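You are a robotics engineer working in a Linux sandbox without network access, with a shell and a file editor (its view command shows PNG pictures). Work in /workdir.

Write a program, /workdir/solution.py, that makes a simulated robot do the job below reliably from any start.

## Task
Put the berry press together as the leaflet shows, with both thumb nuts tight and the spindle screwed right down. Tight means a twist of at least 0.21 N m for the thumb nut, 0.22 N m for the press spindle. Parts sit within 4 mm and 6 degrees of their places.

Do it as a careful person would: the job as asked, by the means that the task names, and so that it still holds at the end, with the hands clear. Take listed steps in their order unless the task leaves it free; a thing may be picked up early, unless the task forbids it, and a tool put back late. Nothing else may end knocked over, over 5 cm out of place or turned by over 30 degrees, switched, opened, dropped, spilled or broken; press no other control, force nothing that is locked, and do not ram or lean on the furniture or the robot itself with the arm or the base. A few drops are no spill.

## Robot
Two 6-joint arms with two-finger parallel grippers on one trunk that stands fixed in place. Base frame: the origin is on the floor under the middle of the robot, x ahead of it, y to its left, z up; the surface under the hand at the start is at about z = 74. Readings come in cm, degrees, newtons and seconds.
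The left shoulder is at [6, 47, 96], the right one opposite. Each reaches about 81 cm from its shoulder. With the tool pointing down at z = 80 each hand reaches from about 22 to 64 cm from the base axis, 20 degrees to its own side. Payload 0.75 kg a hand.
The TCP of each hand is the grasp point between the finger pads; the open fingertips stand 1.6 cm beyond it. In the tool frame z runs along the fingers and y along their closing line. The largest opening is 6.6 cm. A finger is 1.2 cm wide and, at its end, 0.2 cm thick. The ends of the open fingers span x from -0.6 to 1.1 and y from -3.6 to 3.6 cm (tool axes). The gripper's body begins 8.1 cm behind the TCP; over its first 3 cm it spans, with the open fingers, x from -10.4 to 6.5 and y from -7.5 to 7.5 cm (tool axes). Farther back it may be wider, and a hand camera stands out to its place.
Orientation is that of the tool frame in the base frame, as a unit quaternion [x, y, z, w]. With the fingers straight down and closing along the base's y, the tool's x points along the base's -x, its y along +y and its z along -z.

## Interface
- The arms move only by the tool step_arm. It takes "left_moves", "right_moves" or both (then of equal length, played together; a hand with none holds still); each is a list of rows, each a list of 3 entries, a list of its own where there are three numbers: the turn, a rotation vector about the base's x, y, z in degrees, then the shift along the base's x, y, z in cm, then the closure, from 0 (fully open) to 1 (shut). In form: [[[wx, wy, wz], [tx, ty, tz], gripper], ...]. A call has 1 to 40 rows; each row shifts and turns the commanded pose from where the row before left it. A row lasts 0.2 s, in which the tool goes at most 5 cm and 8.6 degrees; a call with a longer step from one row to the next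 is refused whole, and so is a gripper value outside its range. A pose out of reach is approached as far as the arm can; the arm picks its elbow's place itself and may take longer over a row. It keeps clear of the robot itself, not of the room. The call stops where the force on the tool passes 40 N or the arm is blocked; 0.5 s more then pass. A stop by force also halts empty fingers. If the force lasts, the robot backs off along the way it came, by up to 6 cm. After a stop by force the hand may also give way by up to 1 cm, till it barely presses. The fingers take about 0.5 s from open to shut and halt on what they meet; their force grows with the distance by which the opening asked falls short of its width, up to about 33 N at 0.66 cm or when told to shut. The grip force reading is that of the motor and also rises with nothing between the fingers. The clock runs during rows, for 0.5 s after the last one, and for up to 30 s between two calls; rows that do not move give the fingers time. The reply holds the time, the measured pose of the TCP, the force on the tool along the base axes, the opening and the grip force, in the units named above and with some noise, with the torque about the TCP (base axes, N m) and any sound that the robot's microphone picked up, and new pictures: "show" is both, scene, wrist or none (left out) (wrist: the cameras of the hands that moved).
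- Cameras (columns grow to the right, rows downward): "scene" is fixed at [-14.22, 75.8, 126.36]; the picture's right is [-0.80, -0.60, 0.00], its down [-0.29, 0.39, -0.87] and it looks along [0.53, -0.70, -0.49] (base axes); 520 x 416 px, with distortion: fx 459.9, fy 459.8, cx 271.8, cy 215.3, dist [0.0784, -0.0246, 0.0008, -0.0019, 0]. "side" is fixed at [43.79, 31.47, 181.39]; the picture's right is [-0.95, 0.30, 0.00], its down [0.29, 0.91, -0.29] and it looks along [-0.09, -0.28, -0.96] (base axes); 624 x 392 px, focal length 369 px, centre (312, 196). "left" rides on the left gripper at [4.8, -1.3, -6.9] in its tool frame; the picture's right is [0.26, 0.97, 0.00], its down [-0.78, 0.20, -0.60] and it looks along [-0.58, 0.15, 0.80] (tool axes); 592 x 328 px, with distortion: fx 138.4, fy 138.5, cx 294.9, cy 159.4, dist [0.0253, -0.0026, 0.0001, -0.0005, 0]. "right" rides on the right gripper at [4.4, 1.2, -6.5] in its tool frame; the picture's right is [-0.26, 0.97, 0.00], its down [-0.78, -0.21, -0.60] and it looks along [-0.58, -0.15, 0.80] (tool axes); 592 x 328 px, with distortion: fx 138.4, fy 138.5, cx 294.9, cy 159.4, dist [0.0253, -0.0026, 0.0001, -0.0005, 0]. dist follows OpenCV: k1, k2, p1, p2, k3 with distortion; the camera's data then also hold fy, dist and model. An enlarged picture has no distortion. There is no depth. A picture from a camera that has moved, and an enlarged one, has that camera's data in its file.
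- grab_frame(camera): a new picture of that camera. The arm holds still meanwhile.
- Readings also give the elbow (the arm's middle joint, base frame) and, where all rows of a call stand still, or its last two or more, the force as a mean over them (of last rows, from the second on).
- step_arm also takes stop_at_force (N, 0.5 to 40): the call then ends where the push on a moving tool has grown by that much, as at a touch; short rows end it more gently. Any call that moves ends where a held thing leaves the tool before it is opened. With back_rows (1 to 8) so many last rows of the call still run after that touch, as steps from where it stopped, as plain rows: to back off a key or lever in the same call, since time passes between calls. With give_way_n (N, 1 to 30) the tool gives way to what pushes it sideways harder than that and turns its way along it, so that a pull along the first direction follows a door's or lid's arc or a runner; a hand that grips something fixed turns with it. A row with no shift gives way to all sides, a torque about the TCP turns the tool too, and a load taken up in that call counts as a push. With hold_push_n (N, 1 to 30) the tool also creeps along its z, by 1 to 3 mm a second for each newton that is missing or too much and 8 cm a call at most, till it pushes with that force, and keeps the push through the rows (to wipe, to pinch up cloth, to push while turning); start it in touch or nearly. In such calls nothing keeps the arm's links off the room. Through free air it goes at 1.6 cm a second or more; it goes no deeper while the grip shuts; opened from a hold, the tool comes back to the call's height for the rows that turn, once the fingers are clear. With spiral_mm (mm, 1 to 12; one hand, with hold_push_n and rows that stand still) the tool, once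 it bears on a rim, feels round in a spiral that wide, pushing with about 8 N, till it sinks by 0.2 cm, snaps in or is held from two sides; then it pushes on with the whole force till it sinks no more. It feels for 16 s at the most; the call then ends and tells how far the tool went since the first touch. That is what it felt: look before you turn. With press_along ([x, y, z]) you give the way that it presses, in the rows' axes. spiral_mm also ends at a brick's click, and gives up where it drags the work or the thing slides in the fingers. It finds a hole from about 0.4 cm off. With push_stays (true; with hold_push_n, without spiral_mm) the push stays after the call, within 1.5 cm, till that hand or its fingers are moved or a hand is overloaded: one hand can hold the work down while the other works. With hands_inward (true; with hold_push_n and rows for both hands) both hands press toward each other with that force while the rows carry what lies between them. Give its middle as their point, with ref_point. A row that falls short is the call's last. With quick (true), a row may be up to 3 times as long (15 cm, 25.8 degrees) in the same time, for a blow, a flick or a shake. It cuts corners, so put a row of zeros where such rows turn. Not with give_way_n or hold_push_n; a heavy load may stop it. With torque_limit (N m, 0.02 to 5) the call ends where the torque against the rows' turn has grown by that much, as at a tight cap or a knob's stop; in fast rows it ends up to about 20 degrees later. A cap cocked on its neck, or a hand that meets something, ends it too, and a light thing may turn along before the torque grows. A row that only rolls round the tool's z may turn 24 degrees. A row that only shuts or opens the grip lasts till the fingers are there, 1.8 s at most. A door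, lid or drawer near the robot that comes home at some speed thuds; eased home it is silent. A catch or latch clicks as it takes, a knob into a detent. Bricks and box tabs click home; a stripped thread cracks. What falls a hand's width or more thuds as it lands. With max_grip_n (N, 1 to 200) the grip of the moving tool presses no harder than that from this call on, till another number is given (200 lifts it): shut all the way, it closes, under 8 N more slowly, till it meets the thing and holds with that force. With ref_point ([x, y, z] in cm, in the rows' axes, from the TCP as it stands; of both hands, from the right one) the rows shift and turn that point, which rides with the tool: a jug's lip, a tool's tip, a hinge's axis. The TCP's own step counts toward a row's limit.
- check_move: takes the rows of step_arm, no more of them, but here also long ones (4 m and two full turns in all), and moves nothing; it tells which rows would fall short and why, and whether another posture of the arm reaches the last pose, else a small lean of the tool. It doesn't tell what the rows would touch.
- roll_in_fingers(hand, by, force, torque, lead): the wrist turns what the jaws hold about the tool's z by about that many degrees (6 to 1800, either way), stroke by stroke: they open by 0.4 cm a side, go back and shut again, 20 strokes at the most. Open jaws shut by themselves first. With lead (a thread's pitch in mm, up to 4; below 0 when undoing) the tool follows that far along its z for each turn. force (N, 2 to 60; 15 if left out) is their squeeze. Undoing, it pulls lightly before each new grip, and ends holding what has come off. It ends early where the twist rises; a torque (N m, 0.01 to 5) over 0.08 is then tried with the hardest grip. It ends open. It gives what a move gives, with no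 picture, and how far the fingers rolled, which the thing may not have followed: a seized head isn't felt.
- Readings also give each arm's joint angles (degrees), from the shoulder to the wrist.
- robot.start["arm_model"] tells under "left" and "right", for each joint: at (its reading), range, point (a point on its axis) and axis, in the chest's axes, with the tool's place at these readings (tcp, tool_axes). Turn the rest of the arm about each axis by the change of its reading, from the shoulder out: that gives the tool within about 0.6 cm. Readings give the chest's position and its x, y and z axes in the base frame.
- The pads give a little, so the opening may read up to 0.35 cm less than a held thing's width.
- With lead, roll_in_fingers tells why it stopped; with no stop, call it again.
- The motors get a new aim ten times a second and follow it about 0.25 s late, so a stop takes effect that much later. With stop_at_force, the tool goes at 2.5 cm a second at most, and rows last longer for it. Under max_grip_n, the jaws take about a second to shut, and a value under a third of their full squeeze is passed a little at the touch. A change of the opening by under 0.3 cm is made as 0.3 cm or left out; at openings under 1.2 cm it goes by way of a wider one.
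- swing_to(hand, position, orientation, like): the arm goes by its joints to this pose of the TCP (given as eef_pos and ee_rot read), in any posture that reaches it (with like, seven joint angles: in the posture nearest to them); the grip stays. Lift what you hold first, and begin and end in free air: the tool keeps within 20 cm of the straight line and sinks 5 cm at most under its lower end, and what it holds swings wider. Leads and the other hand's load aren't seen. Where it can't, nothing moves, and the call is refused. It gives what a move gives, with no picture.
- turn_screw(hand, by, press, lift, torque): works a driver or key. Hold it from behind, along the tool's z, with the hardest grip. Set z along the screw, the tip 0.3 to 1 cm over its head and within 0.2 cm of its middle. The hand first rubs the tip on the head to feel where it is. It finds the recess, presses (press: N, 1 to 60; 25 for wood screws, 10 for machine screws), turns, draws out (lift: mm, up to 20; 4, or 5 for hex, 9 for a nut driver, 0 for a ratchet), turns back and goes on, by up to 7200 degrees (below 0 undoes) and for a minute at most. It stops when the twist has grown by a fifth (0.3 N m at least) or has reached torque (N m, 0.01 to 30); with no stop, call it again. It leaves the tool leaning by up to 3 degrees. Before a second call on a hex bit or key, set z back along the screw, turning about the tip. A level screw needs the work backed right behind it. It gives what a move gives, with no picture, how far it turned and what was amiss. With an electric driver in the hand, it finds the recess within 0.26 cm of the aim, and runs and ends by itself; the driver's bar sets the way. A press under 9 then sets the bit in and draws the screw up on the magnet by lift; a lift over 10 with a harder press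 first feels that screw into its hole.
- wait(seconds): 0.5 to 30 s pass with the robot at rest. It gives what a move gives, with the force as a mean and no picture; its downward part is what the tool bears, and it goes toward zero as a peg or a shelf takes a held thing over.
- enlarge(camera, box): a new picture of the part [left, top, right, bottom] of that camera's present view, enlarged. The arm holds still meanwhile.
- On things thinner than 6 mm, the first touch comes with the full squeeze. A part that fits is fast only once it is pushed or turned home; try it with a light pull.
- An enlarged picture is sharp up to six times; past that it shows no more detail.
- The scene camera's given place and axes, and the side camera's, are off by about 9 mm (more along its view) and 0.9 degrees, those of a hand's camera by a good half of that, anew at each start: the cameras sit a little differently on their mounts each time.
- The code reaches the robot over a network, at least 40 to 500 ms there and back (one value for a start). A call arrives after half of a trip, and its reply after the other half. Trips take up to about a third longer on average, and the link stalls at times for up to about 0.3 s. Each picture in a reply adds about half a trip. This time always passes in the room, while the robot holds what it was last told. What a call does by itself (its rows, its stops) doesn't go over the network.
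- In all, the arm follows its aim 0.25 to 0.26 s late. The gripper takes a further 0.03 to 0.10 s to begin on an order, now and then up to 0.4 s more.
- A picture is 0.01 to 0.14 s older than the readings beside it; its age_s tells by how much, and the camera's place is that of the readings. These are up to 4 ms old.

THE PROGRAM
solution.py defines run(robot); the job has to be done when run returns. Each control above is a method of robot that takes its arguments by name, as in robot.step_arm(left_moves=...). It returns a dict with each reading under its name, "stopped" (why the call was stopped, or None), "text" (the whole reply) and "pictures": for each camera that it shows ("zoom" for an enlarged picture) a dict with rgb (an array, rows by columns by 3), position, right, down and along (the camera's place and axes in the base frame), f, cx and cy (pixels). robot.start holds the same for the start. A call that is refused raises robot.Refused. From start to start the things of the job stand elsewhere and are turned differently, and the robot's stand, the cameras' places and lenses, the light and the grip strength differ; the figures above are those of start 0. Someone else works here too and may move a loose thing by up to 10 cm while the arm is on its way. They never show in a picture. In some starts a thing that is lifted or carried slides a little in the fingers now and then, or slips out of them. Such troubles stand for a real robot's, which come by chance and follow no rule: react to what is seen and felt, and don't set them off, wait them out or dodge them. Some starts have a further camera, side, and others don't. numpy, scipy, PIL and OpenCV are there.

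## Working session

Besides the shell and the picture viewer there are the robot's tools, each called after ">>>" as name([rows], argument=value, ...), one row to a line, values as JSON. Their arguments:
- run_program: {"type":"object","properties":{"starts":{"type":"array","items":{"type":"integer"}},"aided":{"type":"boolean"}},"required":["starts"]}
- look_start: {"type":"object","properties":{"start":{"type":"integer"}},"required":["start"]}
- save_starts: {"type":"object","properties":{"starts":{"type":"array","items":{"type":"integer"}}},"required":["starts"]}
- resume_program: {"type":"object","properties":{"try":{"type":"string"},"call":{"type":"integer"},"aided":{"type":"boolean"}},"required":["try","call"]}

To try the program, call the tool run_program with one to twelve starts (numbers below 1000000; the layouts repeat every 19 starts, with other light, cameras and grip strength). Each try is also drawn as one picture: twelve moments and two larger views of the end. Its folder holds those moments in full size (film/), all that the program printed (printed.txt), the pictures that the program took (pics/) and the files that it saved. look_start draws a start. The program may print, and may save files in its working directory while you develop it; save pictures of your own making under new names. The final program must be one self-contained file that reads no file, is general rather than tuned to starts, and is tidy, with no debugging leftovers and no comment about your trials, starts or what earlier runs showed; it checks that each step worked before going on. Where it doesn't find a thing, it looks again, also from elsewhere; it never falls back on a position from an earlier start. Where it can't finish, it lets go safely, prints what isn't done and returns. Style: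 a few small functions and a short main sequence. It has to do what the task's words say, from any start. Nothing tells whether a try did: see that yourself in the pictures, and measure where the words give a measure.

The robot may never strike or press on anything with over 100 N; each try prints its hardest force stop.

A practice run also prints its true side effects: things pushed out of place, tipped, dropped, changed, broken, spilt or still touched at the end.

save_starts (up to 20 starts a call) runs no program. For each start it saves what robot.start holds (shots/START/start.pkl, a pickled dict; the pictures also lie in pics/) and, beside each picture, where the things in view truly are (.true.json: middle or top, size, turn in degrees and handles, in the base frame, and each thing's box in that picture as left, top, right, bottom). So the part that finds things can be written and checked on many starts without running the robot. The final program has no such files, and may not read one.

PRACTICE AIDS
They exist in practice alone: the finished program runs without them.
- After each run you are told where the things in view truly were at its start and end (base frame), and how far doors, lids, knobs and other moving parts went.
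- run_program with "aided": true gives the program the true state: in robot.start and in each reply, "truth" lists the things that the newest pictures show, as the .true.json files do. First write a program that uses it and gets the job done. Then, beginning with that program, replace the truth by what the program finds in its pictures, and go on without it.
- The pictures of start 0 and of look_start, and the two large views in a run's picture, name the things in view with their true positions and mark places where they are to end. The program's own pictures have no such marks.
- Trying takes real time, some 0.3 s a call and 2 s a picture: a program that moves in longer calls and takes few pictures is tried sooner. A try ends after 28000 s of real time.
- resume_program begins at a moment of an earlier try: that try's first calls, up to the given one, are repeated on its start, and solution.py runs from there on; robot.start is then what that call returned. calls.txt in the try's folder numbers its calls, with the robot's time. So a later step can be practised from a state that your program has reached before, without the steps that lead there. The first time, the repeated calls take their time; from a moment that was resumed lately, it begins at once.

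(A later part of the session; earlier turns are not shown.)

```bash
cd /workdir/dev; cat plan.py
```

```text
from arm import *


# ------------------------------------------------------------------ planning

RNG = np.random.default_rng(0)
Hop = namedtuple('Hop', 'part hand grasp width source spot turn')
Hop.__doc__ = """One pick and place: the tool's pose in the part's axes, the spots from and to which it goes, and how the part is turned there."""


def way_out(kind, tools):
    """The way on which open fingers leave a part: as nearly up as their closing line allows, but straight back from under the spindle's handle."""
    closing = tools[..., :3, 1]
    return -tools[..., :3, 2] if kind is SPINDLE else unit(UP - closing * closing[..., 2:])


def backed(kind, tools, distance):
    result = tools.copy()
    result[..., :3, 3] += way_out(kind, tools) * np.asarray(distance)[..., None]
    return result


def hover_height(kind, pose, tools):
    """How far the fingers have to back off to be clear of the part."""
    tips, way = tools[..., :3, 3] + TIP_Z * tools[..., :3, 2], way_out(kind, tools)
    return np.clip((way @ carry(pose, kind.model.cloud).T).max(-1) - (way * tips).sum(-1) + 1.5, 2.7, 8)


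def levelled(kind, pose):
    """A round part's pose, spun so that its y is level."""
    side = np.cross(UP, pose[:3, 2])
    if not kind.round or norm(side) < 0.03:
        return pose
    x, y, _ = side @ pose[:3, :3]
    return pose @ rz(np.degrees(np.arctan2(-x, y)))


def in_sight(hand, tools, points):
    """The share of these points that the hand's camera has in the band between its fingers and the picture's top."""
    x, y, z = np.moveaxis(carry(inv(tools), points) - hand.mount[:3, 3], -1, 0)
    return ((x > -0.45 * z) & (x < 0.24 * z) & (np.abs(y) < 1.5 * z)).mean(-1)


def grasp_costs(hand, kind, spot, cloud):
    """For every grasp of a part on this spot (only the present one, if it is held): its cost, and how the part is best turned for it."""
    pose, rise, turns = spot.pose, spot.rise, kind.turns if spot.turns is None else spot.turns
    grasps, widths = (inv(hand.hold)[None], np.array([hand.hop.width])) if hand.load else (kind.grasps, kind.widths)
    tools = pose @ turns @ grasps[:, None]
    costs = hand.strain(tools) + (np.abs(tools[..., 2, 1]) / 0.5) ** 2
    some = np.nonzero(costs < 14)
    tools, opening = tools[some], widths[some[0]] + PLAY
    stages = [tools, backed(kind, tools, 1.2), backed(kind, tools, hover_height(kind, pose, tools)), shift(z=rise / 2 + 0.7) @ tools, shift(z=rise + 1.5) @ tools]
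    cost = np.max([costs[some]] + [hand.strain(stage) for stage in (stages[2], stages[4])], axis=0)
    if spot.on:
        cost += 2 * np.maximum(1 - in_sight(hand, stages[4], carry(spot.on.pose, BASE.samples)) / 0.35, 0) ** 2
    cloud = cloud[norm(cloud - pose[:3, 3], axis=1) < 26 + rise]
    room = np.where(cost < 16, 2., 0)
    for k, stage in enumerate(stages):
        free = room > 0.1
        room[free] = np.minimum(room[free], tool_room(stage[free], opening[free], cloud))
    costs = np.full(costs.shape, np.inf)
    costs[some] = np.where(room > 0.1, cost + (0.3 / np.maximum(room, 0.1)) ** 2, np.inf)
    return costs.min(1), turns[costs.argmin(1)]


def free_places(bench, kind, rest, cloud, cost=0):
    """Spots on the board or the table, handy and clear of all else, for a part that is put down like this."""
    around, spots = cKDTree(cloud[cloud[:, 2] > -0.5, :2]), []
    places = grid(np.arange(-22, 9, 2), np.arange(-48, 49, 2))
    places = np.c_[places, floor_at(places)]
    for yaw in [0] if kind.round and rest[2, 2] > 0.99 else range(0, 180 if rest[2, 2] > 0.99 else 360, 30):
        points = places[:, None] + carry(rz(yaw) @ rest, kind.model.cloud[::1 + len(kind.model.cloud) // 60])
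        free = (np.ptp(floor_at(points * [[[[0.96]]], [[[1.04]]]]), axis=(0, 2)) == 0) & (np.abs(points[..., 0] + 7) < 17.5).all(1)
        free &= around.query(points[..., :2], distance_upper_bound=2.5)[0].min(1) > 2.5
        for handy in carry(bench.hands[0].base, [(32, y, 75) for y in (0, 0, 0, 25, -25)]):
            if free.any():
                place = places[free][(norm(places - handy, axis=1) - 3 * places[:, 2])[free].argmin()]
                free &= norm(places - place, axis=1) > 7
                spots.append(Spot(shift(*place) @ rz(yaw) @ rest, cost=cost))
    return spots


def parking(bench, part, cloud):
    """Other spots where a part can be put down, to be taken again otherwise or by the other hand."""
    kind = part.kind
    spots = [spot for spot in SOCKETS.get(kind, []) if norm(cloud - carry(spot.pose, [0, 0, 5.5]), axis=1).min() > 1.6]
    for rest, cost in kind.parks:
        spots += free_places(bench, kind, rest, cloud, cost)
    return [spot for spot in spots if spot.turns is not None or part.strayed_from(kind.nearest(spot.pose, part.pose)) > 1.5]


def filling_order(bench, kind):
    """The seats of this kind, ordered so that the ones that are filled first hinder the others least."""
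    def cost(seat):
        filled = np.vstack([cloud] + [carry(other.pose, kind.model.cloud) for other in seats if other is not seat])
        return min(min(grasp_costs(hand, kind, seat, filled)[0] + kind.costs) for hand in bench.hands)

    seats, cloud, order = list(bench.seats[kind]), bench.cloud(*bench.loose(kind)), []
    while seats:
        order.insert(0, min(seats, key=cost))
        seats.remove(order[0])
    return order


def way_in(bench):
    """How the base gets to where one arm reaches all of it from above: straight toward the robot, then slantwise.

    Returns the two stops, the parts that lie in the way, and the level points that the base sweeps."""
    def swept(corner, end):
        low = BASE.model.cloud[BASE.model.cloud[:, 2] < 2.1][::2, :2]
        return cKDTree((np.vstack([np.linspace((0, 0), corner, 8), np.linspace(corner, end, 6)])[:, None] + low).reshape(-1, 2))

    def blocks(points):
        return way.query(points[:, :2], distance_upper_bound=1.5)[0].min() < 1.5

    straight, aside = grid(np.arange(0, 14, 0.5), span(10, 0.5)).T
    corners, ends, options = np.c_[-straight, 0 * aside], np.c_[-straight - np.abs(aside), aside], []
    reach = np.array([norm(ends - carry(hand.base, hand.shoulder)[:2], axis=1) for hand in bench.hands])
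    costs = (np.maximum(reach - 53, 0) ** 2 + [[0], [2]]).min(0) + 0.25 * norm(ends, axis=1) + (straight > 0) / 2
    for k in np.argsort(np.where(ends[:, 0] > -14.2, costs, np.inf)):
        if options and costs[k] > min(options)[0]:
            break
        way = swept(corners[k], ends[k])
        if not blocks(STANDS.cloud):
            options.append((costs[k] + 2 * sum(blocks(part.cloud) for part in bench.loose()), k))
    k = min(options)[1]
    way = swept(corners[k], ends[k])
    return [corners[k], ends[k]], [part for part in bench.loose() if blocks(part.cloud)], way.data


def plan(bench, parts, goals, whim=0, dislike=0):
    """The first hop of the cheapest chain of hops that brings one of the parts to one of the goals, or None.

    whim: how much chance is added to the costs, so that a second try goes another way. dislike: a further cost for each grasp."""
    def add(spot, cloud):
        spots.append(spot)
        tables.append([grasp_costs(hand, kind, spot, cloud) for hand in bench.hands])

    kind, spots, tables = parts[0].kind, [], []
    cloud = bench.cloud(*bench.riders(parts[0])) if len(parts) == 1 else bench.cloud()
    for part in parts:
        add(Spot(levelled(kind, part.pose), part.depth_in(SOCKETS.get(kind, []) + goals), np.inf), bench.cloud(part))
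    ends = [np.inf] * len(parts) + [0] * len(goals)
    for batch in (lambda: goals), (lambda: parking(bench, parts[0], cloud)):
        for spot in batch():
            add(spot, cloud)
        costs = np.array([[table[0] for table in pair] for pair in tables])
        costs += whim * RNG.random(costs.shape)
        hops = costs[:, None] + costs + kind.costs + dislike + np.array([spot.cost + 4 for spot in spots])[:, None, None]
        cheapest, onward = hops.min((2, 3)), np.r_[ends, np.full(len(spots) - len(ends), np.inf)]
        for _ in range(2):
            onward[len(ends):] = (cheapest + onward).min(1)[len(ends):]
        totals = cheapest[:len(parts)] + onward
        if totals.min() < 10:
            break
    if np.isfinite(totals.min()):
        source, to = np.unravel_index(totals.argmin(), totals.shape)
        h, g = np.unravel_index(hops[source, to].argmin(), hops.shape[2:])
        part, taken, put = parts[source], tables[source][h][1][g], tables[to][h][1][g]
        grasp = inv(part.pose) @ spots[source].pose @ taken @ kind.grasps[g]
        return Hop(part, bench.hands[h], grasp, kind.widths[g], Spot(part.pose, spots[source].rise), spots[to], put @ kind.grasps[g] @ inv(grasp))


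def plan_onward(bench, hop, spots):
    """The hop carried on to the best of these spots, with the part as it now lies in the fingers; None if no spot will do."""
    options = [(*grasp_costs(hop.hand, hop.part.kind, spot, bench.cloud(hop.part)), spot) for spot in spots]
    costs, turns, spot = min(options, key=lambda option: option[0][0] + option[2].cost, default=([np.inf], None, None))
    return hop._replace(grasp=inv(hop.hand.hold), spot=spot, turn=turns[0]) if np.isfinite(costs[0]) else None


def plan_slide(bench, place):
    """A hop that takes the base up to 5 cm nearer to a place, and that way.

    It goes along the line through the base's middle and the fingers; the arm is stiffest where that line meets its shoulder."""
    base, way = bench.base, np.r_[place - bench.base.pose[:2, 3], 0]
    outward = unit(carry(BASE.grasps, [[PAD_X, 0, 1]])[:, 0] * [1, 1, 0]) @ base.pose[:3, :3].T
    forward, pushing = outward * np.sign(BASE.widths - 0.1)[:, None], BASE.widths == 0
    in_line = np.array([outward @ unit((carry(hand.base, hand.shoulder) - base.middle) * [1, 1, 0]) for hand in bench.hands])
    ahead = forward @ unit(way)
    dislike = np.where(ahead > 0.5, 30 * (1 - ahead) + pushing * (200 * (1 - in_line) + (lean(BASE.grasps) > 160) * 5), np.inf)
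    hop = plan(bench, [base], [Spot(shift(*unit(way) * min(norm(way), 5)) @ base.pose)], dislike=dislike)
    if not hop:
        return None, way
    forward = forward[np.abs(BASE.grasps - hop.grasp).sum((1, 2)).argmin()]
    return hop, forward * min(forward @ way + (hop.width == 0), 5)


def plan_stroke(bench, part):
    """A hop that only takes hold of a part on its thread, and how many degrees clockwise it can be turned in that hold."""
    kind, cloud, options = part.kind, bench.cloud(part), []
    pose = shift(*part.pose[:3, 3]) @ rz(heading(part.pose))
    for hand in bench.hands:
        for g in np.flatnonzero((lean(kind.grasps) > 141) & (kind.costs == 0)):
            tools = pose @ rz(np.arange(0, -720, -15)) @ kind.grasps[g]
            costs = np.maximum(hand.strain(tools), hand.strain(backed(kind, tools, 3)))
            costs[np.tile(tool_room(tools[:24], kind.widths[g] + PLAY, cloud) < 0.2, 2)] = np.inf
            smooth = np.abs(np.diff(hand.joints_for(tools), axis=0)).max(1) < 40
            for first in range(0, 24, 24 // len(kind.turns)):
                steps = min(np.argmin(np.r_[(np.isfinite(costs[1:]) & smooth)[first:], False]), 18)
                worth = steps - (180 - lean(kind.grasps[g])) / 4 - costs[first:first + steps + 1].max() / 2
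                options.append((worth, len(options), 15 * steps, Hop(part, hand, inv(pose) @ tools[first], kind.widths[g], Spot(part.pose), None, None)))
    worth, _, angle, hop = max(options)
    return (hop, angle) if np.isfinite(worth) and angle else (None, 0)


def clearance(hand, tools, cloud):
    """How much room (5 at the most) the gripper and its load have at these poses."""
    free = tool_room(tools, max(hand.opening, WIDEST * (1 - hand.closure)), cloud)
    if hand.load:
        points = carry(tools @ hand.hold, hand.load.kind.model.cloud[::2])
        free = np.minimum(free, np.minimum(cKDTree(cloud).query(points, distance_upper_bound=5)[0], open_room(points)).min(1))
    return np.minimum(free, 5)


def route(hand, goal, cloud):
    """Joint readings for a way through free air to these: straight up as far as is needed, across and down; slowly where it is narrow."""
    def raised(joints, level):
        tool = hand.tool_at(joints)
        rises = np.arange(1, min(level - carry(tool, lowest)[:, 2].min(), 22), 1.2)
        return np.vstack([joints, *(hand.joints_for(shift(z=rise) @ tool) for rise in rises)])

    tried, lowest = [], carry(hand.hold, hand.load.kind.model.corners) if hand.load else [[0, 0, TIP_Z]]
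    for level in (0, 5, 8, 12, 16, 21, 26):
        stops = np.vstack([raised(hand.read, level), raised(goal, level)[::-1]])
        path = np.vstack([hand.read] + [np.linspace(a, b, 2 + int(norm((b - a) / [1.5, 1.5, 2.5, 5, 4, 6])))[1:] for a, b in zip(stops, stops[1:])])
        tools = hand.tool_at(path)
        steps, free = gap(tools[:-1], tools[1:]), clearance(hand, tools, cloud)
        aside = np.r_[0, np.cumsum(norm(steps * [1, 1, 0.2, 0.1, 0.1, 0.1], axis=1))]
        wanted = np.minimum(np.minimum(free[0] + 0.3 * aside, free[-1] + 0.3 * (aside[-1] - aside)) - 0.3, 2.5)
        tried.append((max((wanted - free).max(), 0) + level / 100, len(tried), path, steps, free))
        if (free >= wanted).all():
            break
    _, _, path, steps, free = min(tried)
    lengths = np.maximum(norm(steps[:, :3], axis=1), norm(steps[:, 3:], axis=1) / 2) + 1e-6
    done = np.cumsum(lengths) - lengths / 2
    paces = np.minimum(np.clip(0.5 + free[1:], 1, 4), np.sqrt(0.2 + 1.5 * np.minimum(done, lengths.sum() - done)))
    rows = np.r_[0, np.cumsum(lengths / paces)]
    marks = np.linspace(0, rows[-1], 3 + int(rows[-1]))[1:]
    return np.transpose([np.interp(marks, rows, joint) for joint in path.T])


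def viewpoint(hand, target, distance, cloud, slant=0):
    """A tool pose at which the hand's camera has the target in clear view, about `slant` degrees from above."""
    way, tilt, roll, extra = grid(np.arange(0, 360, 15), np.arange(0, 76, 7.5), np.arange(0, 360, 30), [0, 4, 8, 14]).T
    tools = shift(*target) @ rz(way) @ ry(180 - tilt) @ rz(roll) @ motion(np.outer(distance + extra, [0, 0, -1, 0, 0, 0])) @ ry(8) @ shift(*-hand.mount[:3, 3])
    costs = hand.strain(tools) + ((tilt - slant) / 20) ** 2 + extra / 4 + (norm(hand.joints_for(tools) - hand.read, axis=1) / 120) ** 2
    order = np.argsort(costs)[:min(300, np.isfinite(costs).sum())]
    free = order[tool_room(tools[order], WIDEST, cloud) > 3]
    return tools[free[0]] if len(free) else None
```

```bash
cd /workdir/dev; cat see.py
```

```text
from plan import *
from scipy.linalg import block_diag


# ------------------------------------------------------------------ seeing

def best_step(sights, frame, slopes, doubt, rounds=4, count=1500):
    """Searches, from coarse to fine, for the errors that bring edges onto the pictures'. sights: pairs of a view and edges.

    The edges move by `slopes @ errors` in the frame's axes; `doubt` is the errors' covariance."""
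    root = np.linalg.cholesky(doubt + 1e-9 * np.eye(len(doubt)))
    sights = [(view, Edges(*(x[::1 + len(edges.point) // 250] for x in edges))) for view, edges in sights if len(edges.point) >= 8]
    sways = [norm(view.pull(edges.point, view.across(edges.point, edges.along), frame) @ slopes @ root, axis=1).mean() for view, edges in sights]
    pool, size = np.zeros((1, len(doubt))), 1.3
    for _ in range(rounds if sights else 0):
        draws = np.vstack([pool, pool[RNG.integers(len(pool), size=count)] + size * RNG.standard_normal((count, len(doubt)))])
        steps = draws @ (slopes @ root).T
        moves = frame @ motion(steps) @ inv(frame)
        scores = sum(view.rate(edges, moves, max(2, 2 ** round(np.log2(0.5 * size * sway + 1e-9)))) * min(len(edges.point), 60)
                     for (view, edges), sway in zip(sights, sways))
        seen = np.linalg.pinv(slopes @ root, 1e-3) @ steps.T
        pool = seen.T[np.argsort(-scores * np.exp(-(seen ** 2).sum(0) / 150))[:25]]
        size *= 0.45
    return root @ pool[0]


TINTS = dict(  # log (red / green), log (blue / green) and log green, each less the board's
    floor=[(0, 0, 0), (0, 0, -0.5), (-0.41, 0.04, 0.25), (-0.41, 0.04, -0.3), (-0.14, 0.01, -0.1), (-0.28, 0.03, 0), (-0.2, 0.15, -1.2)],
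    blue=[(-0.38, 0.31, 0.2), (-0.3, 0.25, -0.4)], steel=[(-0.23, 0.18, 0.6), (-0.17, 0.13, 0.1), (-0.12, 0.09, -0.3)],
    beech=[(-0.2, -0.02, 0.7), (-0.1, -0.08, 0.55), (-0.02, -0.13, 0.25), (0.03, -0.18, -0.1)],
    oak=[(0.1, -0.29, -0.1), (0.06, -0.22, 0.3), (0, -0.15, 0.5)], brass=[(-0.25, -0.1, 0.8), (-0.23, -0.2, 0.7), (-0.15, -0.38, 0.6), (0, -0.55, 0.3), (0.05, -0.6, -0.2)])
TINTS['bright'] = TINTS['steel']
TILTS = np.array([shift()] + [turn(axis, sign * angle) for angle in (12, 25, 40, 55) for sign in (1, -1) for axis in (0, 1)])


def tints(rgb):
    red, green, blue = np.moveaxis(np.log(np.clip(rgb, 0, 255) + 5), -1, 0)
    return np.stack([red - green, blue - green, green], -1)


def dropped(kind, turns, places):
    """Poses with these turns that have the part's middle over these places and touch the floor."""
    poses = turns.copy()
    poses[:, :3, 3] = np.c_[places, np.zeros(len(places))] - turns[:, :3, :3] @ kind.model.middle
    points = carry(poses, kind.model.cloud[::1 + len(kind.model.cloud) // 80])
    poses[:, 2, 3] += (floor_at(points) - points[..., 2]).max(1)
    return poses, np.ptp(floor_at(points), axis=1) > 0


def distinct(kind, poses, scores, count, apart):
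    """Indices of the best poses that differ from each other."""
    order, chosen = np.argsort(-scores)[:3000], []
    corners = carry(poses[order], kind.model.corners)
    while len(order) and len(chosen) < count:
        chosen.append(order[0])
        far = norm(corners - corners[0], axis=2).max(1) > apart
        order, corners = order[far], corners[far]
    return np.array(chosen, int)


def guesses(kind, view, likeness):
    """Resting poses at which a part would cover the pixels that look like it; the best first."""
    def alike(points, every=1):
        u, v = np.moveaxis(np.clip(view.project(points) + 1.5, 0, view.size + 1).astype(int), -1, 0)
        return padded[kind.stuff_of[::every], v, u].mean(-1)

    def cover(poses):
        return alike(carry(poses, kind.samples))

    padded = np.pad(likeness, ((0, 0), (1, 1), (1, 1)), constant_values=0.2)
    places, poses = grid(np.arange(-25, 15, 0.6), np.arange(-48, 48, 0.6)), []
    for rest in kind.rests:
        upright = kind.round and abs(rest[2, 2]) > 0.99
        for T in rz(np.arange(0, 1 if upright else 360, 10)) @ rest:
            marks = (kind.samples[::7] - kind.model.middle) @ T[:3, :3].T + carry(rest, kind.model.middle) * UP
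            likely = np.argsort(-alike(np.c_[places, floor_at(places)][:, None] + marks, 7))[:30]
            poses.append(dropped(kind, np.tile(T, (30, 1, 1)), places[likely])[0])
    poses = np.concatenate(poses)
    poses = poses[distinct(kind, poses, cover(poses), 12, 1.5)]
    which, tilt, x, y = grid(range(len(poses)), range(len(TILTS)), span(0.8, 0.4), span(0.8, 0.4)).T
    which, tilt = which.astype(int), tilt.astype(int)
    poses, on_edge = dropped(kind, TILTS[tilt] @ poses[which], carry(poses, [kind.model.middle])[which, 0, :2] + np.c_[x, y])
    scores = cover(poses) * np.where(tilt == 0, 1, np.where(on_edge, 0.97, 0.8))
    best = scores.reshape(-1, 25).argmax(1) + np.arange(0, len(poses), 25)
    sockets = [spot.pose for spot in SOCKETS.get(kind, [])]
    poses, scores = np.array([*poses[best], *sockets]), np.array([*scores[best], *(1.2 * cover(T) for T in sockets)])
    best = distinct(kind, poses, scores, 60, 0.3)
    return poses[best], scores[best]


def resting_doubt(kind, pose, sideways=0.4):
    """The doubt of a part that was just found: small in height and tilt where it lies flat on one level."""
    floors = floor_at(carry(pose, kind.model.cloud))
    flat = min(norm(rest[2, :3] - pose[2, :3]) for rest in kind.rests) < 0.02 and np.ptp(floors) == 0
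    return spread((sideways, sideways, 0.1 if flat else 0.3), (1.5, 1.5, 6) if flat else 7, inv(pose) @ shift(*carry(pose, kind.model.middle)))


def sliding(far):
    """The doubt of a thing that may have slid about that far."""
    return spread((far, far, 0), (0, 0, 7 * far))


def standing_parts():
    """The base, and the staves and posts in their stands."""
    return [Part(BASE, shift(), sliding(0.1)), *(Part(STAVE, slot, spread((0.04, 0.04, 0.01), 0.7)) for slot in RACK), *(Part(POST, stand, sliding(0.2)) for stand in POST_STANDS)]


def find_board(picture, table_height=74):
    """The pose of the robot's base frame in the world's, from a fixed camera."""
    view, tried = View(picture), []
    scene = GROUND + [(part.kind.model, part.pose) for part in standing_parts()]
    for x, y, yaw in grid([35, 47, 59], [-16, -4, 8], [-15, 0, 15]):
        board = shift(x, y, table_height - TABLE_Z) @ rz(yaw)
        view.pose = inv(board) @ view.read
        edges = view.outline(scene, range(1, len(scene)), 12)
        steps = grid(span(7, 1), span(7, 1), [0], [0], [0], [-5, 0, 5])
        scores = view.rate(edges, motion(steps), 8)
        tried += [(scores[k], board @ motion(steps[k])) for k in np.argsort(-scores)[:2]]
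    found = []
    for _, board in sorted(tried, key=lambda t: -t[0])[:6]:
        view.pose = inv(board) @ view.read
        edges = view.outline(scene, range(1, len(scene)))
        move = motion(best_step([(view, edges)], shift(), np.eye(6), spread(1, (0.5, 0.5, 2))))
        found.append((view.rate(edges, move[None], 2)[0], board @ move))
    board = max(found, key=lambda t: t[0])[1]
    return inv(shift(*board[:2, 3], table_height - TABLE_Z) @ rz(heading(board)))


class Bench:
    """All that is believed about the hands and the parts."""

    def __init__(self, robot):
        base = find_board(robot.start['pictures']['scene'])
        self.hands, self.parts = [Hand(robot, side, base) for side in ('left', 'right')], standing_parts()
        self.base, self.eye, self.lost, self.lookouts, self.mishaps = self.parts[0], Eye(robot, base), [], [], 0
        self.seats = {kind: [Spot(place, rise, on=self.base, turns=ANY_WAY if kind is SPINDLE else None) for place in places] for kind, (places, rise) in SEATS.items()}

    def scene(self, view):
        """The ground, the parts and what the picture can show of the robot, as they stood for it."""
        def fingers(tool, opening):
            return [(model, tool @ shift(y=side * opening / 2)) for model, side in FINGERS]

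        platform = [(PLATFORM, self.hands[0].base)]
        if view.source is self.eye:
            view.pose = self.eye.pose
            arms = [piece for hand in self.hands for piece in fingers(hand.pose, hand.opening) + hand.limbs()]
            return GROUND + [(part.kind.model, part.pose) for part in self.parts] + arms + platform
        hand = view.source
        tool, view.pose = hand.tool_at(view.joints), hand.camera_at(view.joints)
        return GROUND + [(part.kind.model, tool @ hand.hold if part is hand.load else part.pose) for part in self.parts] + fingers(tool, view.opening) + platform

    def index(self, part):
        return len(GROUND) + self.parts.index(part)

    def landmarks(self, *without):
        """The board, its stands and the parts that lie still."""
        return [1, 2] + [self.index(part) for part in self.parts if part not in (*without, *(hand.load for hand in self.hands))]

    def loose(self, kind=None):
        """The parts (of one kind) that aren't in the press yet."""
        return [part for part in self.parts[1:] if not part.seat and kind in (None, part.kind)]

    def riders(self, part):
        """A part with what is seated on it."""
        return [other for other in self.parts if other is part or other.seat and other.seat.on is part]

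    def fingertips(self):
        return len(GROUND) + len(self.parts) + np.arange(2)

    def adjust(self, thing, step):
        thing.stray = thing.stray + step
        if thing in self.hands:
            thing.errors = thing.errors + step
        elif thing is self.eye:
            thing.pose = thing.pose @ motion(step)
        else:
            move = thing.pose @ motion(step) @ inv(thing.pose)
            for part in self.riders(thing):
                part.pose = move @ part.pose
        for hand in self.hands:
            if hand.load is thing:
                hand.hold = hand.hold @ motion(step)
            hand.carry_load()

    def equations(self, view, wanted, things, reach):
        """For each edge point: how it moves with the things' steps, how far it is off (both in units of its noise), and a weight."""
        edges = view.outline(self.scene(view), wanted)
        if not len(edges.point):
            return np.zeros((0, sum(len(thing.stray) for thing in things) + 2))
        sharpness = view.f[0] / norm(edges.point - view.pose[:3, 3], axis=1)
        across, miss, weight = view.match(edges, round(reach * np.clip(0.1 * np.median(sharpness), 1, 3)))
        columns = []
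        for thing in things:
            if thing in self.hands:
                carried = np.isin(edges.thing, [*self.fingertips(), thing.load and self.index(thing.load)])[:, None]
                columns.append(carried * view.pull(edges.point, across, thing.pose) @ thing.slopes(thing.tool_at)
                               - (thing is view.source) * view.pull(edges.point, across, view.pose) @ thing.slopes(thing.camera_at))
            elif thing is self.eye:
                columns.append(-view.pull(edges.point, across, view.pose) * (thing is view.source))
            else:
                columns.append(np.isin(edges.thing, [*map(self.index, self.riders(thing))])[:, None] * view.pull(edges.point, across, thing.pose))
        noise = np.hypot(0.35, 0.025 * sharpness)
        found, expected = np.bincount(edges.thing, weight)[edges.thing], np.bincount(edges.thing)[edges.thing]
        return np.c_[np.c_[np.hstack(columns), miss] / noise[:, None], weight / (1 + found / 40) * np.clip(5 * found / expected - 0.5, 0, 1)]

    def refine(self, views, wanted, things, reaches=(4, 3, 2)):
        """Least squares: adjusts the things till the wanted edges lie on the pictures'. Returns the doubts that remain."""
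        prior = inv(block_diag(*(thing.doubt + 1e-8 * np.eye(len(thing.stray)) for thing in things)))
        ends = np.cumsum([len(thing.stray) for thing in things])
        blocks = [slice(end - len(thing.stray), end) for thing, end in zip(things, ends)]
        for reach in reaches:
            rows = np.vstack([self.equations(view, wanted, things, reach) for view in views])
            J, miss, step = rows[:, :-2], rows[:, -2], np.zeros(len(prior))
            for width in (reach, 2, 1.5, 1.5):
                weight = rows[:, -1] / (1 + ((miss - J @ step) / (1.5 * width)) ** 2) ** 2
                certainty = prior + J.T * weight @ J
                step = np.linalg.solve(certainty, J.T * weight @ miss - prior @ np.concatenate([thing.stray for thing in things]))
            for thing, block in zip(things, blocks):
                self.adjust(thing, step[block])
        doubt = inv(certainty)
        return [doubt[block, block] for block in blocks]

    def settle(self, views, wanted, things, reaches=(4, 3, 2)):
        """Refines, and takes the outcome as what is believed from now on."""
        for thing, doubt in zip(things, self.refine(views, wanted, things, reaches)):
            thing.doubt, thing.stray = doubt, 0 * thing.stray

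    def support(self, view, wanted):
        """The share of these things' edges that the picture bears out."""
        edges = view.outline(self.scene(view), wanted, 3)
        if not len(edges.point):
            return 0.
        across, miss, weight = view.match(edges, 4)
        tolerance = np.hypot(0.7, 0.06 * view.f[0] / norm(edges.point - view.pose[:3, 3], axis=1))
        return float(np.minimum(2 * weight, 1) * np.exp(-0.5 * (miss / tolerance) ** 2) @ balance(across) * len(miss) / (len(miss) + 8))

    def calibrate(self, views):
        """Finds how the camera sits on its hand, from the outlines of the fingers."""
        hand, view = views[0].source, views[0]
        edges = view.outline(self.scene(view), self.fingertips(), 3)
        self.adjust(hand, np.r_[np.zeros(9), best_step([(view, edges)], view.pose, -np.eye(6), hand.doubt[9:, 9:])])
        self.settle(views, self.fingertips(), [hand], (4, 3, 2, 2))
        return min(self.support(view, self.fingertips()) for view in views)

    def set_eye(self):
        """Finds the fixed camera's pose."""
        view, wanted = self.eye.picture(BOARD.corners), self.landmarks()
        self.adjust(self.eye, best_step([(view, view.outline(self.scene(view), wanted))], view.pose, -np.eye(6), self.eye.doubt, 6))
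        self.refine([view], wanted, [self.eye])
        views = [view] + [self.eye.picture(points) for points in (self.base.corners, np.vstack([part.corners for part in self.parts[1:11]]))]
        self.settle(views, wanted, [self.eye, *self.parts], (5, 3, 2, 2))
        return self.support(views[1], [self.index(self.base)])

    def pin(self, thing, views, wanted, widenings, enough):
        """Searches for a hand's errors or a part's pose; casts wider, by one more doubt after the other, till the support is enough."""
        def restore(states):
            for other, state in zip(things, states):
                vars(other).update(state)

        things, tried = self.hands + self.parts, []
        start, doubt = [dict(vars(other)) for other in things], thing.doubt + 1e-8 * np.eye(len(thing.stray))
        for more in [0, *widenings]:
            restore(start)
            thing.doubt = doubt + more
            sights = [(view, view.outline(self.scene(view), wanted)) for view in views]
            frame, slopes = (views[0].pose, -thing.slopes(thing.camera_at)) if thing in self.hands else (thing.pose, np.eye(6))
            self.adjust(thing, best_step(sights, frame, slopes, thing.doubt, *((6, 2500) if tried or np.trace(doubt) > 150 else (3, 600))))
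            self.refine(views, wanted, [thing])
            counts = np.minimum([len(edges.point) for _, edges in sights], 60)
            support = counts @ [self.support(view, wanted) for view in views] / max(counts.sum(), 1)
            tried.append((support - min(thing.stray @ np.linalg.solve(doubt, thing.stray) / 300, 0.15), support, [dict(vars(other)) for other in things]))
            if tried[-1][0] > enough or counts.sum() < 50:
                break
        _, support, states = max(tried, key=lambda t: t[0])
        restore(states if support > 0.25 else start)
        return support

    def likeness(self, view, kind):
        """How much each pixel looks like each stuff of this kind of part; it counts little on known things and far from the board."""
        width, height = view.size // 4
        rays = view.rays(4 * grid(range(height), range(width))[:, ::-1] + 1.5)
        which = cast(self.scene(view), view.pose[:3, 3], rays)[2].reshape(height, width)
        x, y, _ = (view.pose[:3, 3] + rays * (1 - view.pose[2, 3]) / np.minimum(rays[:, 2:], -0.01)).T
        taken = (which > 1) | ((np.abs(x + 5) > 23) | (np.abs(y) > 52)).reshape(height, width)
        taken = cv2.resize(np.float32(taken), tuple(view.size)) > 0.3
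        tint = tints(view.rgb)
        if view.f[0] == view.source.lens.f[0] and (which == 1).sum() > 60:
            view.source.board_tint = np.median(cv2.resize(tint, (width, height))[which == 1], axis=0)
        tint = np.float32((tint - view.source.board_tint) * [1, 1, 0.15])
        apart = {name: np.min([norm(tint - np.float32([r, b, 0.15 * g]), axis=2) for r, b, g in shades], axis=0) for name, shades in TINTS.items()}
        nearest = np.min(list(apart.values()), axis=0)
        likes = (np.clip(0.5 + (apart['floor'] - apart[stuff]) / 0.08, 0, 1) * np.clip(1.5 - (apart[stuff] - nearest) / 0.06, 0, 1) for stuff in kind.stuffs)
        return np.array([cv2.GaussianBlur(np.where(taken, 0.2, like), (0, 0), view.f[0] / 150) for like in likes])

    def try_pose(self, views, kind, pose):
        """A part fitted from this pose on, and how well the pictures bear it out."""
        part = Part(kind, pose, resting_doubt(kind, pose))
        self.parts.append(part)
        support = self.pin(part, views, [self.index(part)], [], 1)
        part.stray = np.zeros(6)
        return support, self.parts.pop()

    def identify(self, views, kind):
        """The best fit of a part of this kind to what no known thing accounts for in the first picture."""
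        poses, covers = guesses(kind, views[0], self.likeness(views[0], kind))
        if covers[0] < 0.5:
            return 0, None
        nudges, scores = motion(grid(*[span(0.4, 0.2)] * 3, [0], [0], [0])), []
        for pose, cover in zip(poses, covers):
            edges = views[0].outline(GROUND[:2] + [(kind.model, pose)], [2], 6)
            scores.append(cover * views[0].rate(edges, nudges, 4).max())
        fits = [(self.try_pose(views, kind, poses[k]), covers[k]) for k in np.argsort(scores)[-6:]]
        return max(((support * min(cover + 0.2, 1), part) for (support, part), cover in fits), key=lambda fit: fit[0])

    def cloud(self, *without):
        """Points on all that stands in the way, with the front edge of the robot's own platform."""
        platform = carry(self.hands[0].base, grid([18], np.arange(-60, 60, 1.), [77.5, 83.5]))
        return np.vstack([STANDS.cloud, platform] + [part.cloud for part in self.parts if part not in without])

    def look(self, hand, part=None, also=np.zeros((0, 3))):
        """Corrects the hand and the parts from a wide picture and enlarged ones of a part; tells how well that part is borne out."""
        views, press = [hand.picture()], self.riders(self.base)
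        shaky = self.base.doubt[0, 0] > 0.3 ** 2
        self.bearing = self.pin(hand, views, self.landmarks(part, *press * bool(shaky)), [hand.first_doubt * (k / 6) ** 2 for k in range(1, 7)], 0.4)
        if part:
            views += [camera.picture(np.vstack([part.corners, also])) for camera in (hand, self.eye)]
        if shaky or self.support(views[0], [self.index(self.base)]) < 0.3:
            self.pin(self.base, views, [*map(self.index, press)], [sliding(1), sliding(4)], 0.4)
        if part not in (None, self.base):
            self.pin(part, views[1:], [self.index(part)], [8 * part.doubt, 35 * part.doubt], 0.5)
        for other in self.parts:
            other.loosen(sliding(0.01))
        self.settle(views, self.landmarks(part) + ([self.index(part)] if part else []), [hand, self.eye, *self.parts])
        return max(self.support(view, [self.index(part)]) for view in views[1:]) if part else views[0]

    def search(self, hand, kinds):
        """Looks for a part of each of these kinds that isn't known yet."""
        def close_ups(part):
            return [camera.picture(part.middle + 1.3 * (part.corners - part.middle)) for camera in (hand, self.eye)]

        wide = self.look(hand)
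        for kind in kinds:
            last = next((part for part in self.lost if part.kind is kind), None)
            fits = [(0.4, None)]
            if last and wide.inside(wide.project(last.corners)).all():
                support, part = self.try_pose(close_ups(last), kind, last.pose)
                fits.append((support - 0.1, part))
            if fits[-1][0] < 0.6:
                quality, part = self.identify([wide], kind)
                fits += [self.identify(close_ups(part), kind)] if quality > 0.3 else []
            _, part = max(fits, key=lambda fit: fit[0])
            if part:
                self.parts.append(part)
                self.lost = [other for other in self.lost if other is not last]
```

```bash
cd /workdir/dev; cat act.py
```

```text
from see import *


# ------------------------------------------------------------------ getting about, and finding things

PARKED = np.array([0, -5, 90, 0, 80, 0.])
LOOKOUTS = [(-12, 18, 0), (-9, -14, 0), (-12, -28, 0), (4, -30, 0), (-14, -5, 0), (-8, -40, 0), (-8, 40, 0), (5, 25, 0), (10, 0, 0)]
FAINT = 0.3  # with less support than this a part isn't where it is believed to be


def park(bench, hand):
    if norm(hand.read - PARKED) > 10:
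        hand.follow(route(hand, PARKED, bench.cloud(hand.load)))


def travel(bench, hand, tool):
    """Takes a hand to a pose, or to somewhat above it where it is too narrow to go there without a look. The other hand makes way."""
    park(bench, bench.hands[hand is bench.hands[0]])
    cloud, rises = bench.cloud(hand.load), np.arange(0, 9, 1.)
    tools = nudge(tool, np.outer(rises, [0, 0, 1, 0, 0, 0]))
    worth = np.minimum(clearance(hand, tools, cloud), 2) - rises / 15 - 2 * np.isinf(hand.strain(tools))
    hand.follow(route(hand, hand.joints_for(tools[worth.argmax()]), cloud))


def get_bearings(bench):
    """Calibrates each hand's camera on its fingers, and finds all cameras' places from the board."""
    for hand in bench.hands:
        views = [hand.picture()]
        bench.calibrate(views)
        for opening in (1.5, 3.5):
            hand.open_to(opening)
            views.append(hand.picture(carry(hand.pose, grid([-1, 1.5], [-2.5, 2.5], [-3, 2]))))
        bench.calibrate(views)
        hand.open_to(WIDEST)
        bench.look(hand)
    for hand in bench.hands:
        park(bench, hand)
    bench.set_eye()
    bench.lookouts = list(LOOKOUTS)


def missing(bench):
    return [kind for kind in (HOOP, BEAM, RAM, POST, STAVE, SPINDLE, NUT) for _ in range(len(bench.seats[kind]) - sum(part.kind is kind for part in bench.parts))]


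def view_from_above(bench, target, distance, slant=0):
    """Brings the nearer hand's camera over a place; returns that hand, or None if neither gets there."""
    for hand in sorted(bench.hands, key=lambda hand: norm(carry(hand.base, hand.shoulder) - target)):
        tool = viewpoint(hand, target, distance, bench.cloud(), slant)
        if tool is not None:
            travel(bench, hand, tool)
            return hand


def survey(bench):
    """Looks from one lookout after another till all parts are known."""
    while bench.lookouts and missing(bench):
        hand = view_from_above(bench, bench.lookouts.pop(0), 30, RNG.uniform(0, 35) * bool(bench.mishaps))
        if hand:
            bench.search(hand, missing(bench))


def forget(bench, part):
    """Gives a part up as lost, to be sought around where it was last."""
    x, y, _ = part.middle
    bench.parts.remove(part)
    bench.lost.append(part)
    bench.lookouts = [(x + dx, y + dy, 0) for dx, dy in ((0, 0), (-7, 0), (7, 0), (0, -9), (0, 9))] + LOOKOUTS


# ------------------------------------------------------------------ handling

def take_hold(bench, hop):
    """Brings the fingers round the part, as the pictures show it, and shuts them, which centres and squares it."""
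    def tool(back=0):
        return backed(part.kind, part.pose @ hop.grasp, back)

    hand, part, pinch = hop.hand, hop.part, shift(PAD_X, 0, 1)
    height = hover_height(part.kind, part.pose, tool())
    if hand.opening > hop.width + PLAY + 0.3:
        hand.open_to(hop.width + PLAY)
    travel(bench, hand, tool(height))
    if hand.opening < hop.width + PLAY - 0.15:
        hand.open_to(hop.width + PLAY)
    fixed = hop.source.rise or part.seat
    part.loosen(spread(0.05 if fixed else 0.25, 1))
    for _ in range(3):
        if bench.look(hand, part) < (FAINT if fixed else max(FAINT, 0.62 - 0.12 * bench.mishaps)) and part is not bench.base:
            forget(bench, part)
            raise Mishap(f'the {part.kind.name} is not where it was')
        if part.strayed_from(hop.source.pose) > 2:
            raise Mishap(f'the {part.kind.name} lies otherwise than planned')
        off = hand.off(tool(height))
        hand.move(tool(height), 0.25)
        if off < 1.2:
            break
    hand.hop = hop
    hand.move(tool(), 0.2, pace=0.8)
    hand.open_to(0, tool())
    if abs(hand.opening - hop.width + 0.15) > 0.35:
        raise Mishap(f'the fingers missed the {part.kind.name}')
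    x, _, z, _, swing, _ = gap(shift(), inv(hand.pose @ pinch) @ tool() @ pinch)
    return pinch @ shift(x, 0, z) @ ry(swing) @ inv(hop.grasp @ pinch)


def pick_up(bench, hop):
    hand, part = hop.hand, hop.part
    hand.hold, hand.load, part.doubt = take_hold(bench, hop), part, 0
    part.loosen(spread((0.15, 0.05, 0.15), (2, 2, 1.5), inv(hand.hold) @ shift(PAD_X, 0, 1)))
    hand.follow(hand.line(shift(z=hop.source.rise + 2) @ hand.pose, pace=0.8), free=not hop.source.rise)


def let_go(hand):
    """Opens the fingers and takes them clear."""
    hop, hand.hop, hand.load = hand.hop, None, None
    hand.open_to(max(hop.width + PLAY, hand.opening))
    hand.follow(hand.line(backed(hop.part.kind, hand.pose, hover_height(hop.part.kind, hop.part.pose, hand.pose)), pace=0.8))


def watch_load(bench, hop):
    """Finds how the load lies in the fingers, and where its spot is."""
    hand, part = hop.hand, hop.part
    part.loosen(spread((0.1, 0.02, 0.1), (0.7, 2, 0.5), inv(hand.hold) @ shift(PAD_X, 0, 1)))
    bench.look(hand, part, carry(shift(z=hop.spot.rise) @ hop.spot.pose @ hop.turn, part.kind.model.corners * [1.3, 1.3, 0]))
    slid = gap(hop.grasp, inv(hand.hold))
    if (norm(slid[:3]) > 0.9 or norm(slid[3:]) > 10) and heights(hop)[1] > 0.33:
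        hand.hop = hop._replace(grasp=inv(hand.hold))
        raise Mishap(f'the {part.kind.name} has slid in the fingers')


def heights(hop):
    """How far the lowest and the highest edge of the part's foot are over its spot."""
    over = (carry(hop.part.pose, hop.part.kind.foot) - carry(hop.spot.pose @ hop.turn, hop.part.kind.foot))[:, 2]
    return over.min(), over.max()


def sink(hand, bottom, step):
    """Goes down onto a pose in steps, so short that it never presses hard, till it is there or the load is held up."""
    while (before := hand.pose[2, 3] - bottom[2, 3]) > -0.1:
        wanted = min(step, max(before + 0.3, 0.6))
        hand.follow(hand.line(shift(z=before - wanted) @ bottom, pace=0.5), free=False)
        if before - hand.pose[2, 3] + bottom[2, 3] < 0.35 * wanted or hand.force[2] > 12:
            break


def wiggle_down(hand, bottom):
    """Presses the load lightly on toward a pose, leading it round in small circles, so that it gets past an edge."""
    k, height = np.arange(1, 21)[:, None], hand.pose[2, 3] - bottom[2, 3]
    steps = np.cos(2 * np.pi * (k + [0, 1.25, 0, 0, 0, 0]) / [5, 5, 1, 1, 1, 7]) * [0.35, 0.35, 0, 0, 0, 1.8] * np.minimum(np.minimum(k / 5, 1), (20 - k) / 3)
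    steps[:, 2:3] = height - min(1.7, height + 0.5) * np.minimum(k / 12, 1)
    hand.follow(hand.joints_for(nudge(bottom @ hand.hold, steps) @ inv(hand.hold)), free=False)


def lift_off(hop, height):
    """Lifts the load, if it is at its spot, till its foot is this far over that."""
    if norm((hop.part.pose - hop.spot.pose)[:2, 3]) < 3:
        hop.hand.follow(hop.hand.line(shift(z=max(height - heights(hop)[0], 0)) @ hop.hand.pose, pace=0.6), free=False)


def lower(bench, hop):
    """Lowers the load onto its spot. Where it is held up within, it is wiggled; where on the brim, it is lifted and aimed anew."""
    def tool(height, aside=(0, 0)):
        return shift(*aside, height) @ hop.spot.pose @ hop.turn @ inv(hand.hold)

    hand, rise = hop.hand, hop.spot.rise
    travel(bench, hand, tool(rise + 4))
    watch_load(bench, hop)
    for attempt in range(6):
        aside, step = RNG.standard_normal(2) * 0.025 * min(attempt, 4), np.clip(rise / 4, 0.8, 2)
        if heights(hop)[0] > rise:
            hand.move(tool(rise + 1.1), 0.25)
            watch_load(bench, hop)
            hand.move(tool(rise + 0.45, aside), 0.09 if rise else 0.3, pace=0.5)
            hand.follow(hand.line(tool(rise - 0.4, aside), pace=0.4), free=False)
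        sink(hand, tool(0, aside), step)
        if 0.3 < heights(hop)[1] < rise - 0.6:
            wiggle_down(hand, tool(0))
            sink(hand, tool(0), step)
        bench.base.loosen(sliding(0.1))
        watch_load(bench, hop)
        low, high = heights(hop)
        if high < 0.33:
            return
        lift_off(hop, rise + 1 if high > rise - 0.6 else low + 0.8 * (attempt % 2))
    raise Mishap(f'the {hop.part.kind.name} does not go down')


def put_down(bench, hop):
    """Lowers the load, lets it go, and looks where it has come to rest."""
    hand, part = hop.hand, hop.part
    hand.hop = hop
    lower(bench, hop)
    let_go(hand)
    part.pose, part.doubt = hop.spot.pose @ hop.turn, 0
    part.loosen(spread((0.1, 0.1, 0.2), 2))
    if bench.look(hand, part) < FAINT:
        forget(bench, part)


def put_away(bench, hop):
    """Puts down a load after a mishap: at first where it was to go, else on a free spot, at the worst just as it hangs."""
    part, cloud = hop.part, bench.cloud(hop.part)
    lift_off(hop, hop.spot.rise + 2)
    hanging = part.kind.grounded(shift(*-part.pose[:3, 3]) @ part.pose)
    onward = bench.mishaps < 3 and plan_onward(bench, hop, [hop.spot])
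    onward = onward or plan_onward(bench, hop, parking(bench, part, cloud)) or plan_onward(bench, hop, free_places(bench, part.kind, hanging, cloud))
    put_down(bench, onward or hop._replace(spot=hop.source, turn=shift()))


def free_hands(bench):
    """After a mishap: gives up what fell, puts down what is still held, and takes the fingers clear."""
    for hand in bench.hands:
        hop = hand.hop
        if hand.load and hand.opening < hop.width - 0.55:
            if hop.spot and norm((hop.part.pose - hop.spot.pose)[:2, 3]) < 1.5:
                hop.part.pose = hop.spot.pose @ hop.turn
            forget(bench, hop.part)
        elif hand.load and hop.spot:
            put_away(bench, hop)
        if hand.hop:
            let_go(hand)


# ------------------------------------------------------------------ the steps of the job; each is repeated till it tells that it is done

def shift_part(bench, parts, goals):
    """Makes the first hop of the way of one of these parts to one of the goals."""
    hop = plan(bench, parts, goals, whim=min(bench.mishaps, 3))
    if not hop:
        raise Mishap(f'no grasp is found for the {parts[0].kind.name}')
    pick_up(bench, hop)
    put_down(bench, hop)


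def set_aside(bench, part, way=np.zeros((0, 2))):
    """Moves a part to a free place. A beam on its side is let go half turned back, so that it comes to lie flat."""
    rest = BEAM.grounded(ry(45)) if part.kind is BEAM and lean(part.pose) > 60 else part.kind.parks[0][0]
    shift_part(bench, [part], free_places(bench, part.kind, rest, np.vstack([bench.cloud(part), np.c_[way, np.ones(len(way))]])))


def make_room(bench):
    """Clears the base's way."""
    _, blockers, swept = way_in(bench)
    if blockers:
        set_aside(bench, blockers[0], swept)
    return not blockers


def slide_base(bench, place, within):
    """Pulls or pushes the base toward a place."""
    base = bench.base
    if norm(place - base.pose[:2, 3]) < within:
        return True
    hop, way = plan_slide(bench, place)
    if not hop:
        raise Mishap('no grasp is found for the base')
    take_hold(bench, hop)
    start = hop.hand.pose
    hop.hand.haul(way)
    bench.adjust(base, np.r_[carry(inv(base.pose), hop.hand.pose[:3, 3]) - carry(inv(base.pose), start[:3, 3]), 0, 0, 0] * [1, 1, 0, 0, 0, 0])
    base.stray = np.zeros(6)
    base.loosen(sliding(0.7))
    let_go(hop.hand)
    bench.look(hop.hand, base)


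def fill(bench, kind, seat):
    """Brings a part of this kind into its seat."""
    parts = bench.loose(kind)
    for part in parts:
        step = gap(seat.pose, kind.nearest(part.pose, seat.pose) if seat.turns is None else part.pose)
        if norm(step[:2]) < 0.35 and -3 < step[2] < 0.35 and norm(step[3:5 + (seat.turns is None)]) < 5:
            part.seat = seat
            return True
    if not parts:
        bench.lookouts = list(LOOKOUTS)
        raise Mishap(f'no {kind.name} is to be seen')
    if kind is BEAM and lean(parts[0].pose) > 60:
        set_aside(bench, parts[0])
    else:
        shift_part(bench, parts, [seat])


def turn_once(bench, part):
    """One clockwise stroke on a nut or the spindle. Tells after how many degrees the twist stopped it, if it did."""
    hop, angle = plan_stroke(bench, part)
    if not hop:
        raise Mishap(f'no grasp is found to turn the {part.kind.name}')
    hand, (pitch, end) = hop.hand, THREADS[part.kind]
    hand.hold, hand.load = take_hold(bench, hop), part
    pace = 7.5 if part.pose[2, 3] > end + 0.25 else 5
    hand.carry_load()
    start, axis = hand.pose, shift(*part.pose[:3, 3])
    tools = [axis @ shift(z=-pitch * a / 360) @ rz(-a) @ inv(axis) @ start for a in np.r_[2, np.arange(pace, angle + 1, pace)]]
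    stopped = hand.follow(hand.joints_for(np.array(tools)), free=False, torque_limit=0.33)
    turned = (10 - heading(hand.pose @ inv(start))) % 360 - 10
    let_go(hand)
    part.loosen(spread(0.1, (1, 1, 5)))
    bench.base.loosen(sliding(0.15))
    return turned if stopped else None


def tighten(bench, part, stops):
    """Turns on till the part is right down, and two strokes in a row have ended at the twist's limit, the second at once."""
    stops.append(turn_once(bench, part))
    return len(stops) > 1 and None not in stops[-2:] and stops[-1] < 40 and part.pose[2, 3] < THREADS[part.kind][1] + 0.3


def persist(bench, step, *args):
    bench.mishaps = 0
    for _ in range(45):
        try:
            free_hands(bench)
            survey(bench)
            if step(bench, *args):
                return True
        except Mishap as mishap:
            bench.mishaps += 1
            print('Trying again:', mishap)
            if bench.mishaps > 7:
                break
    return False
```

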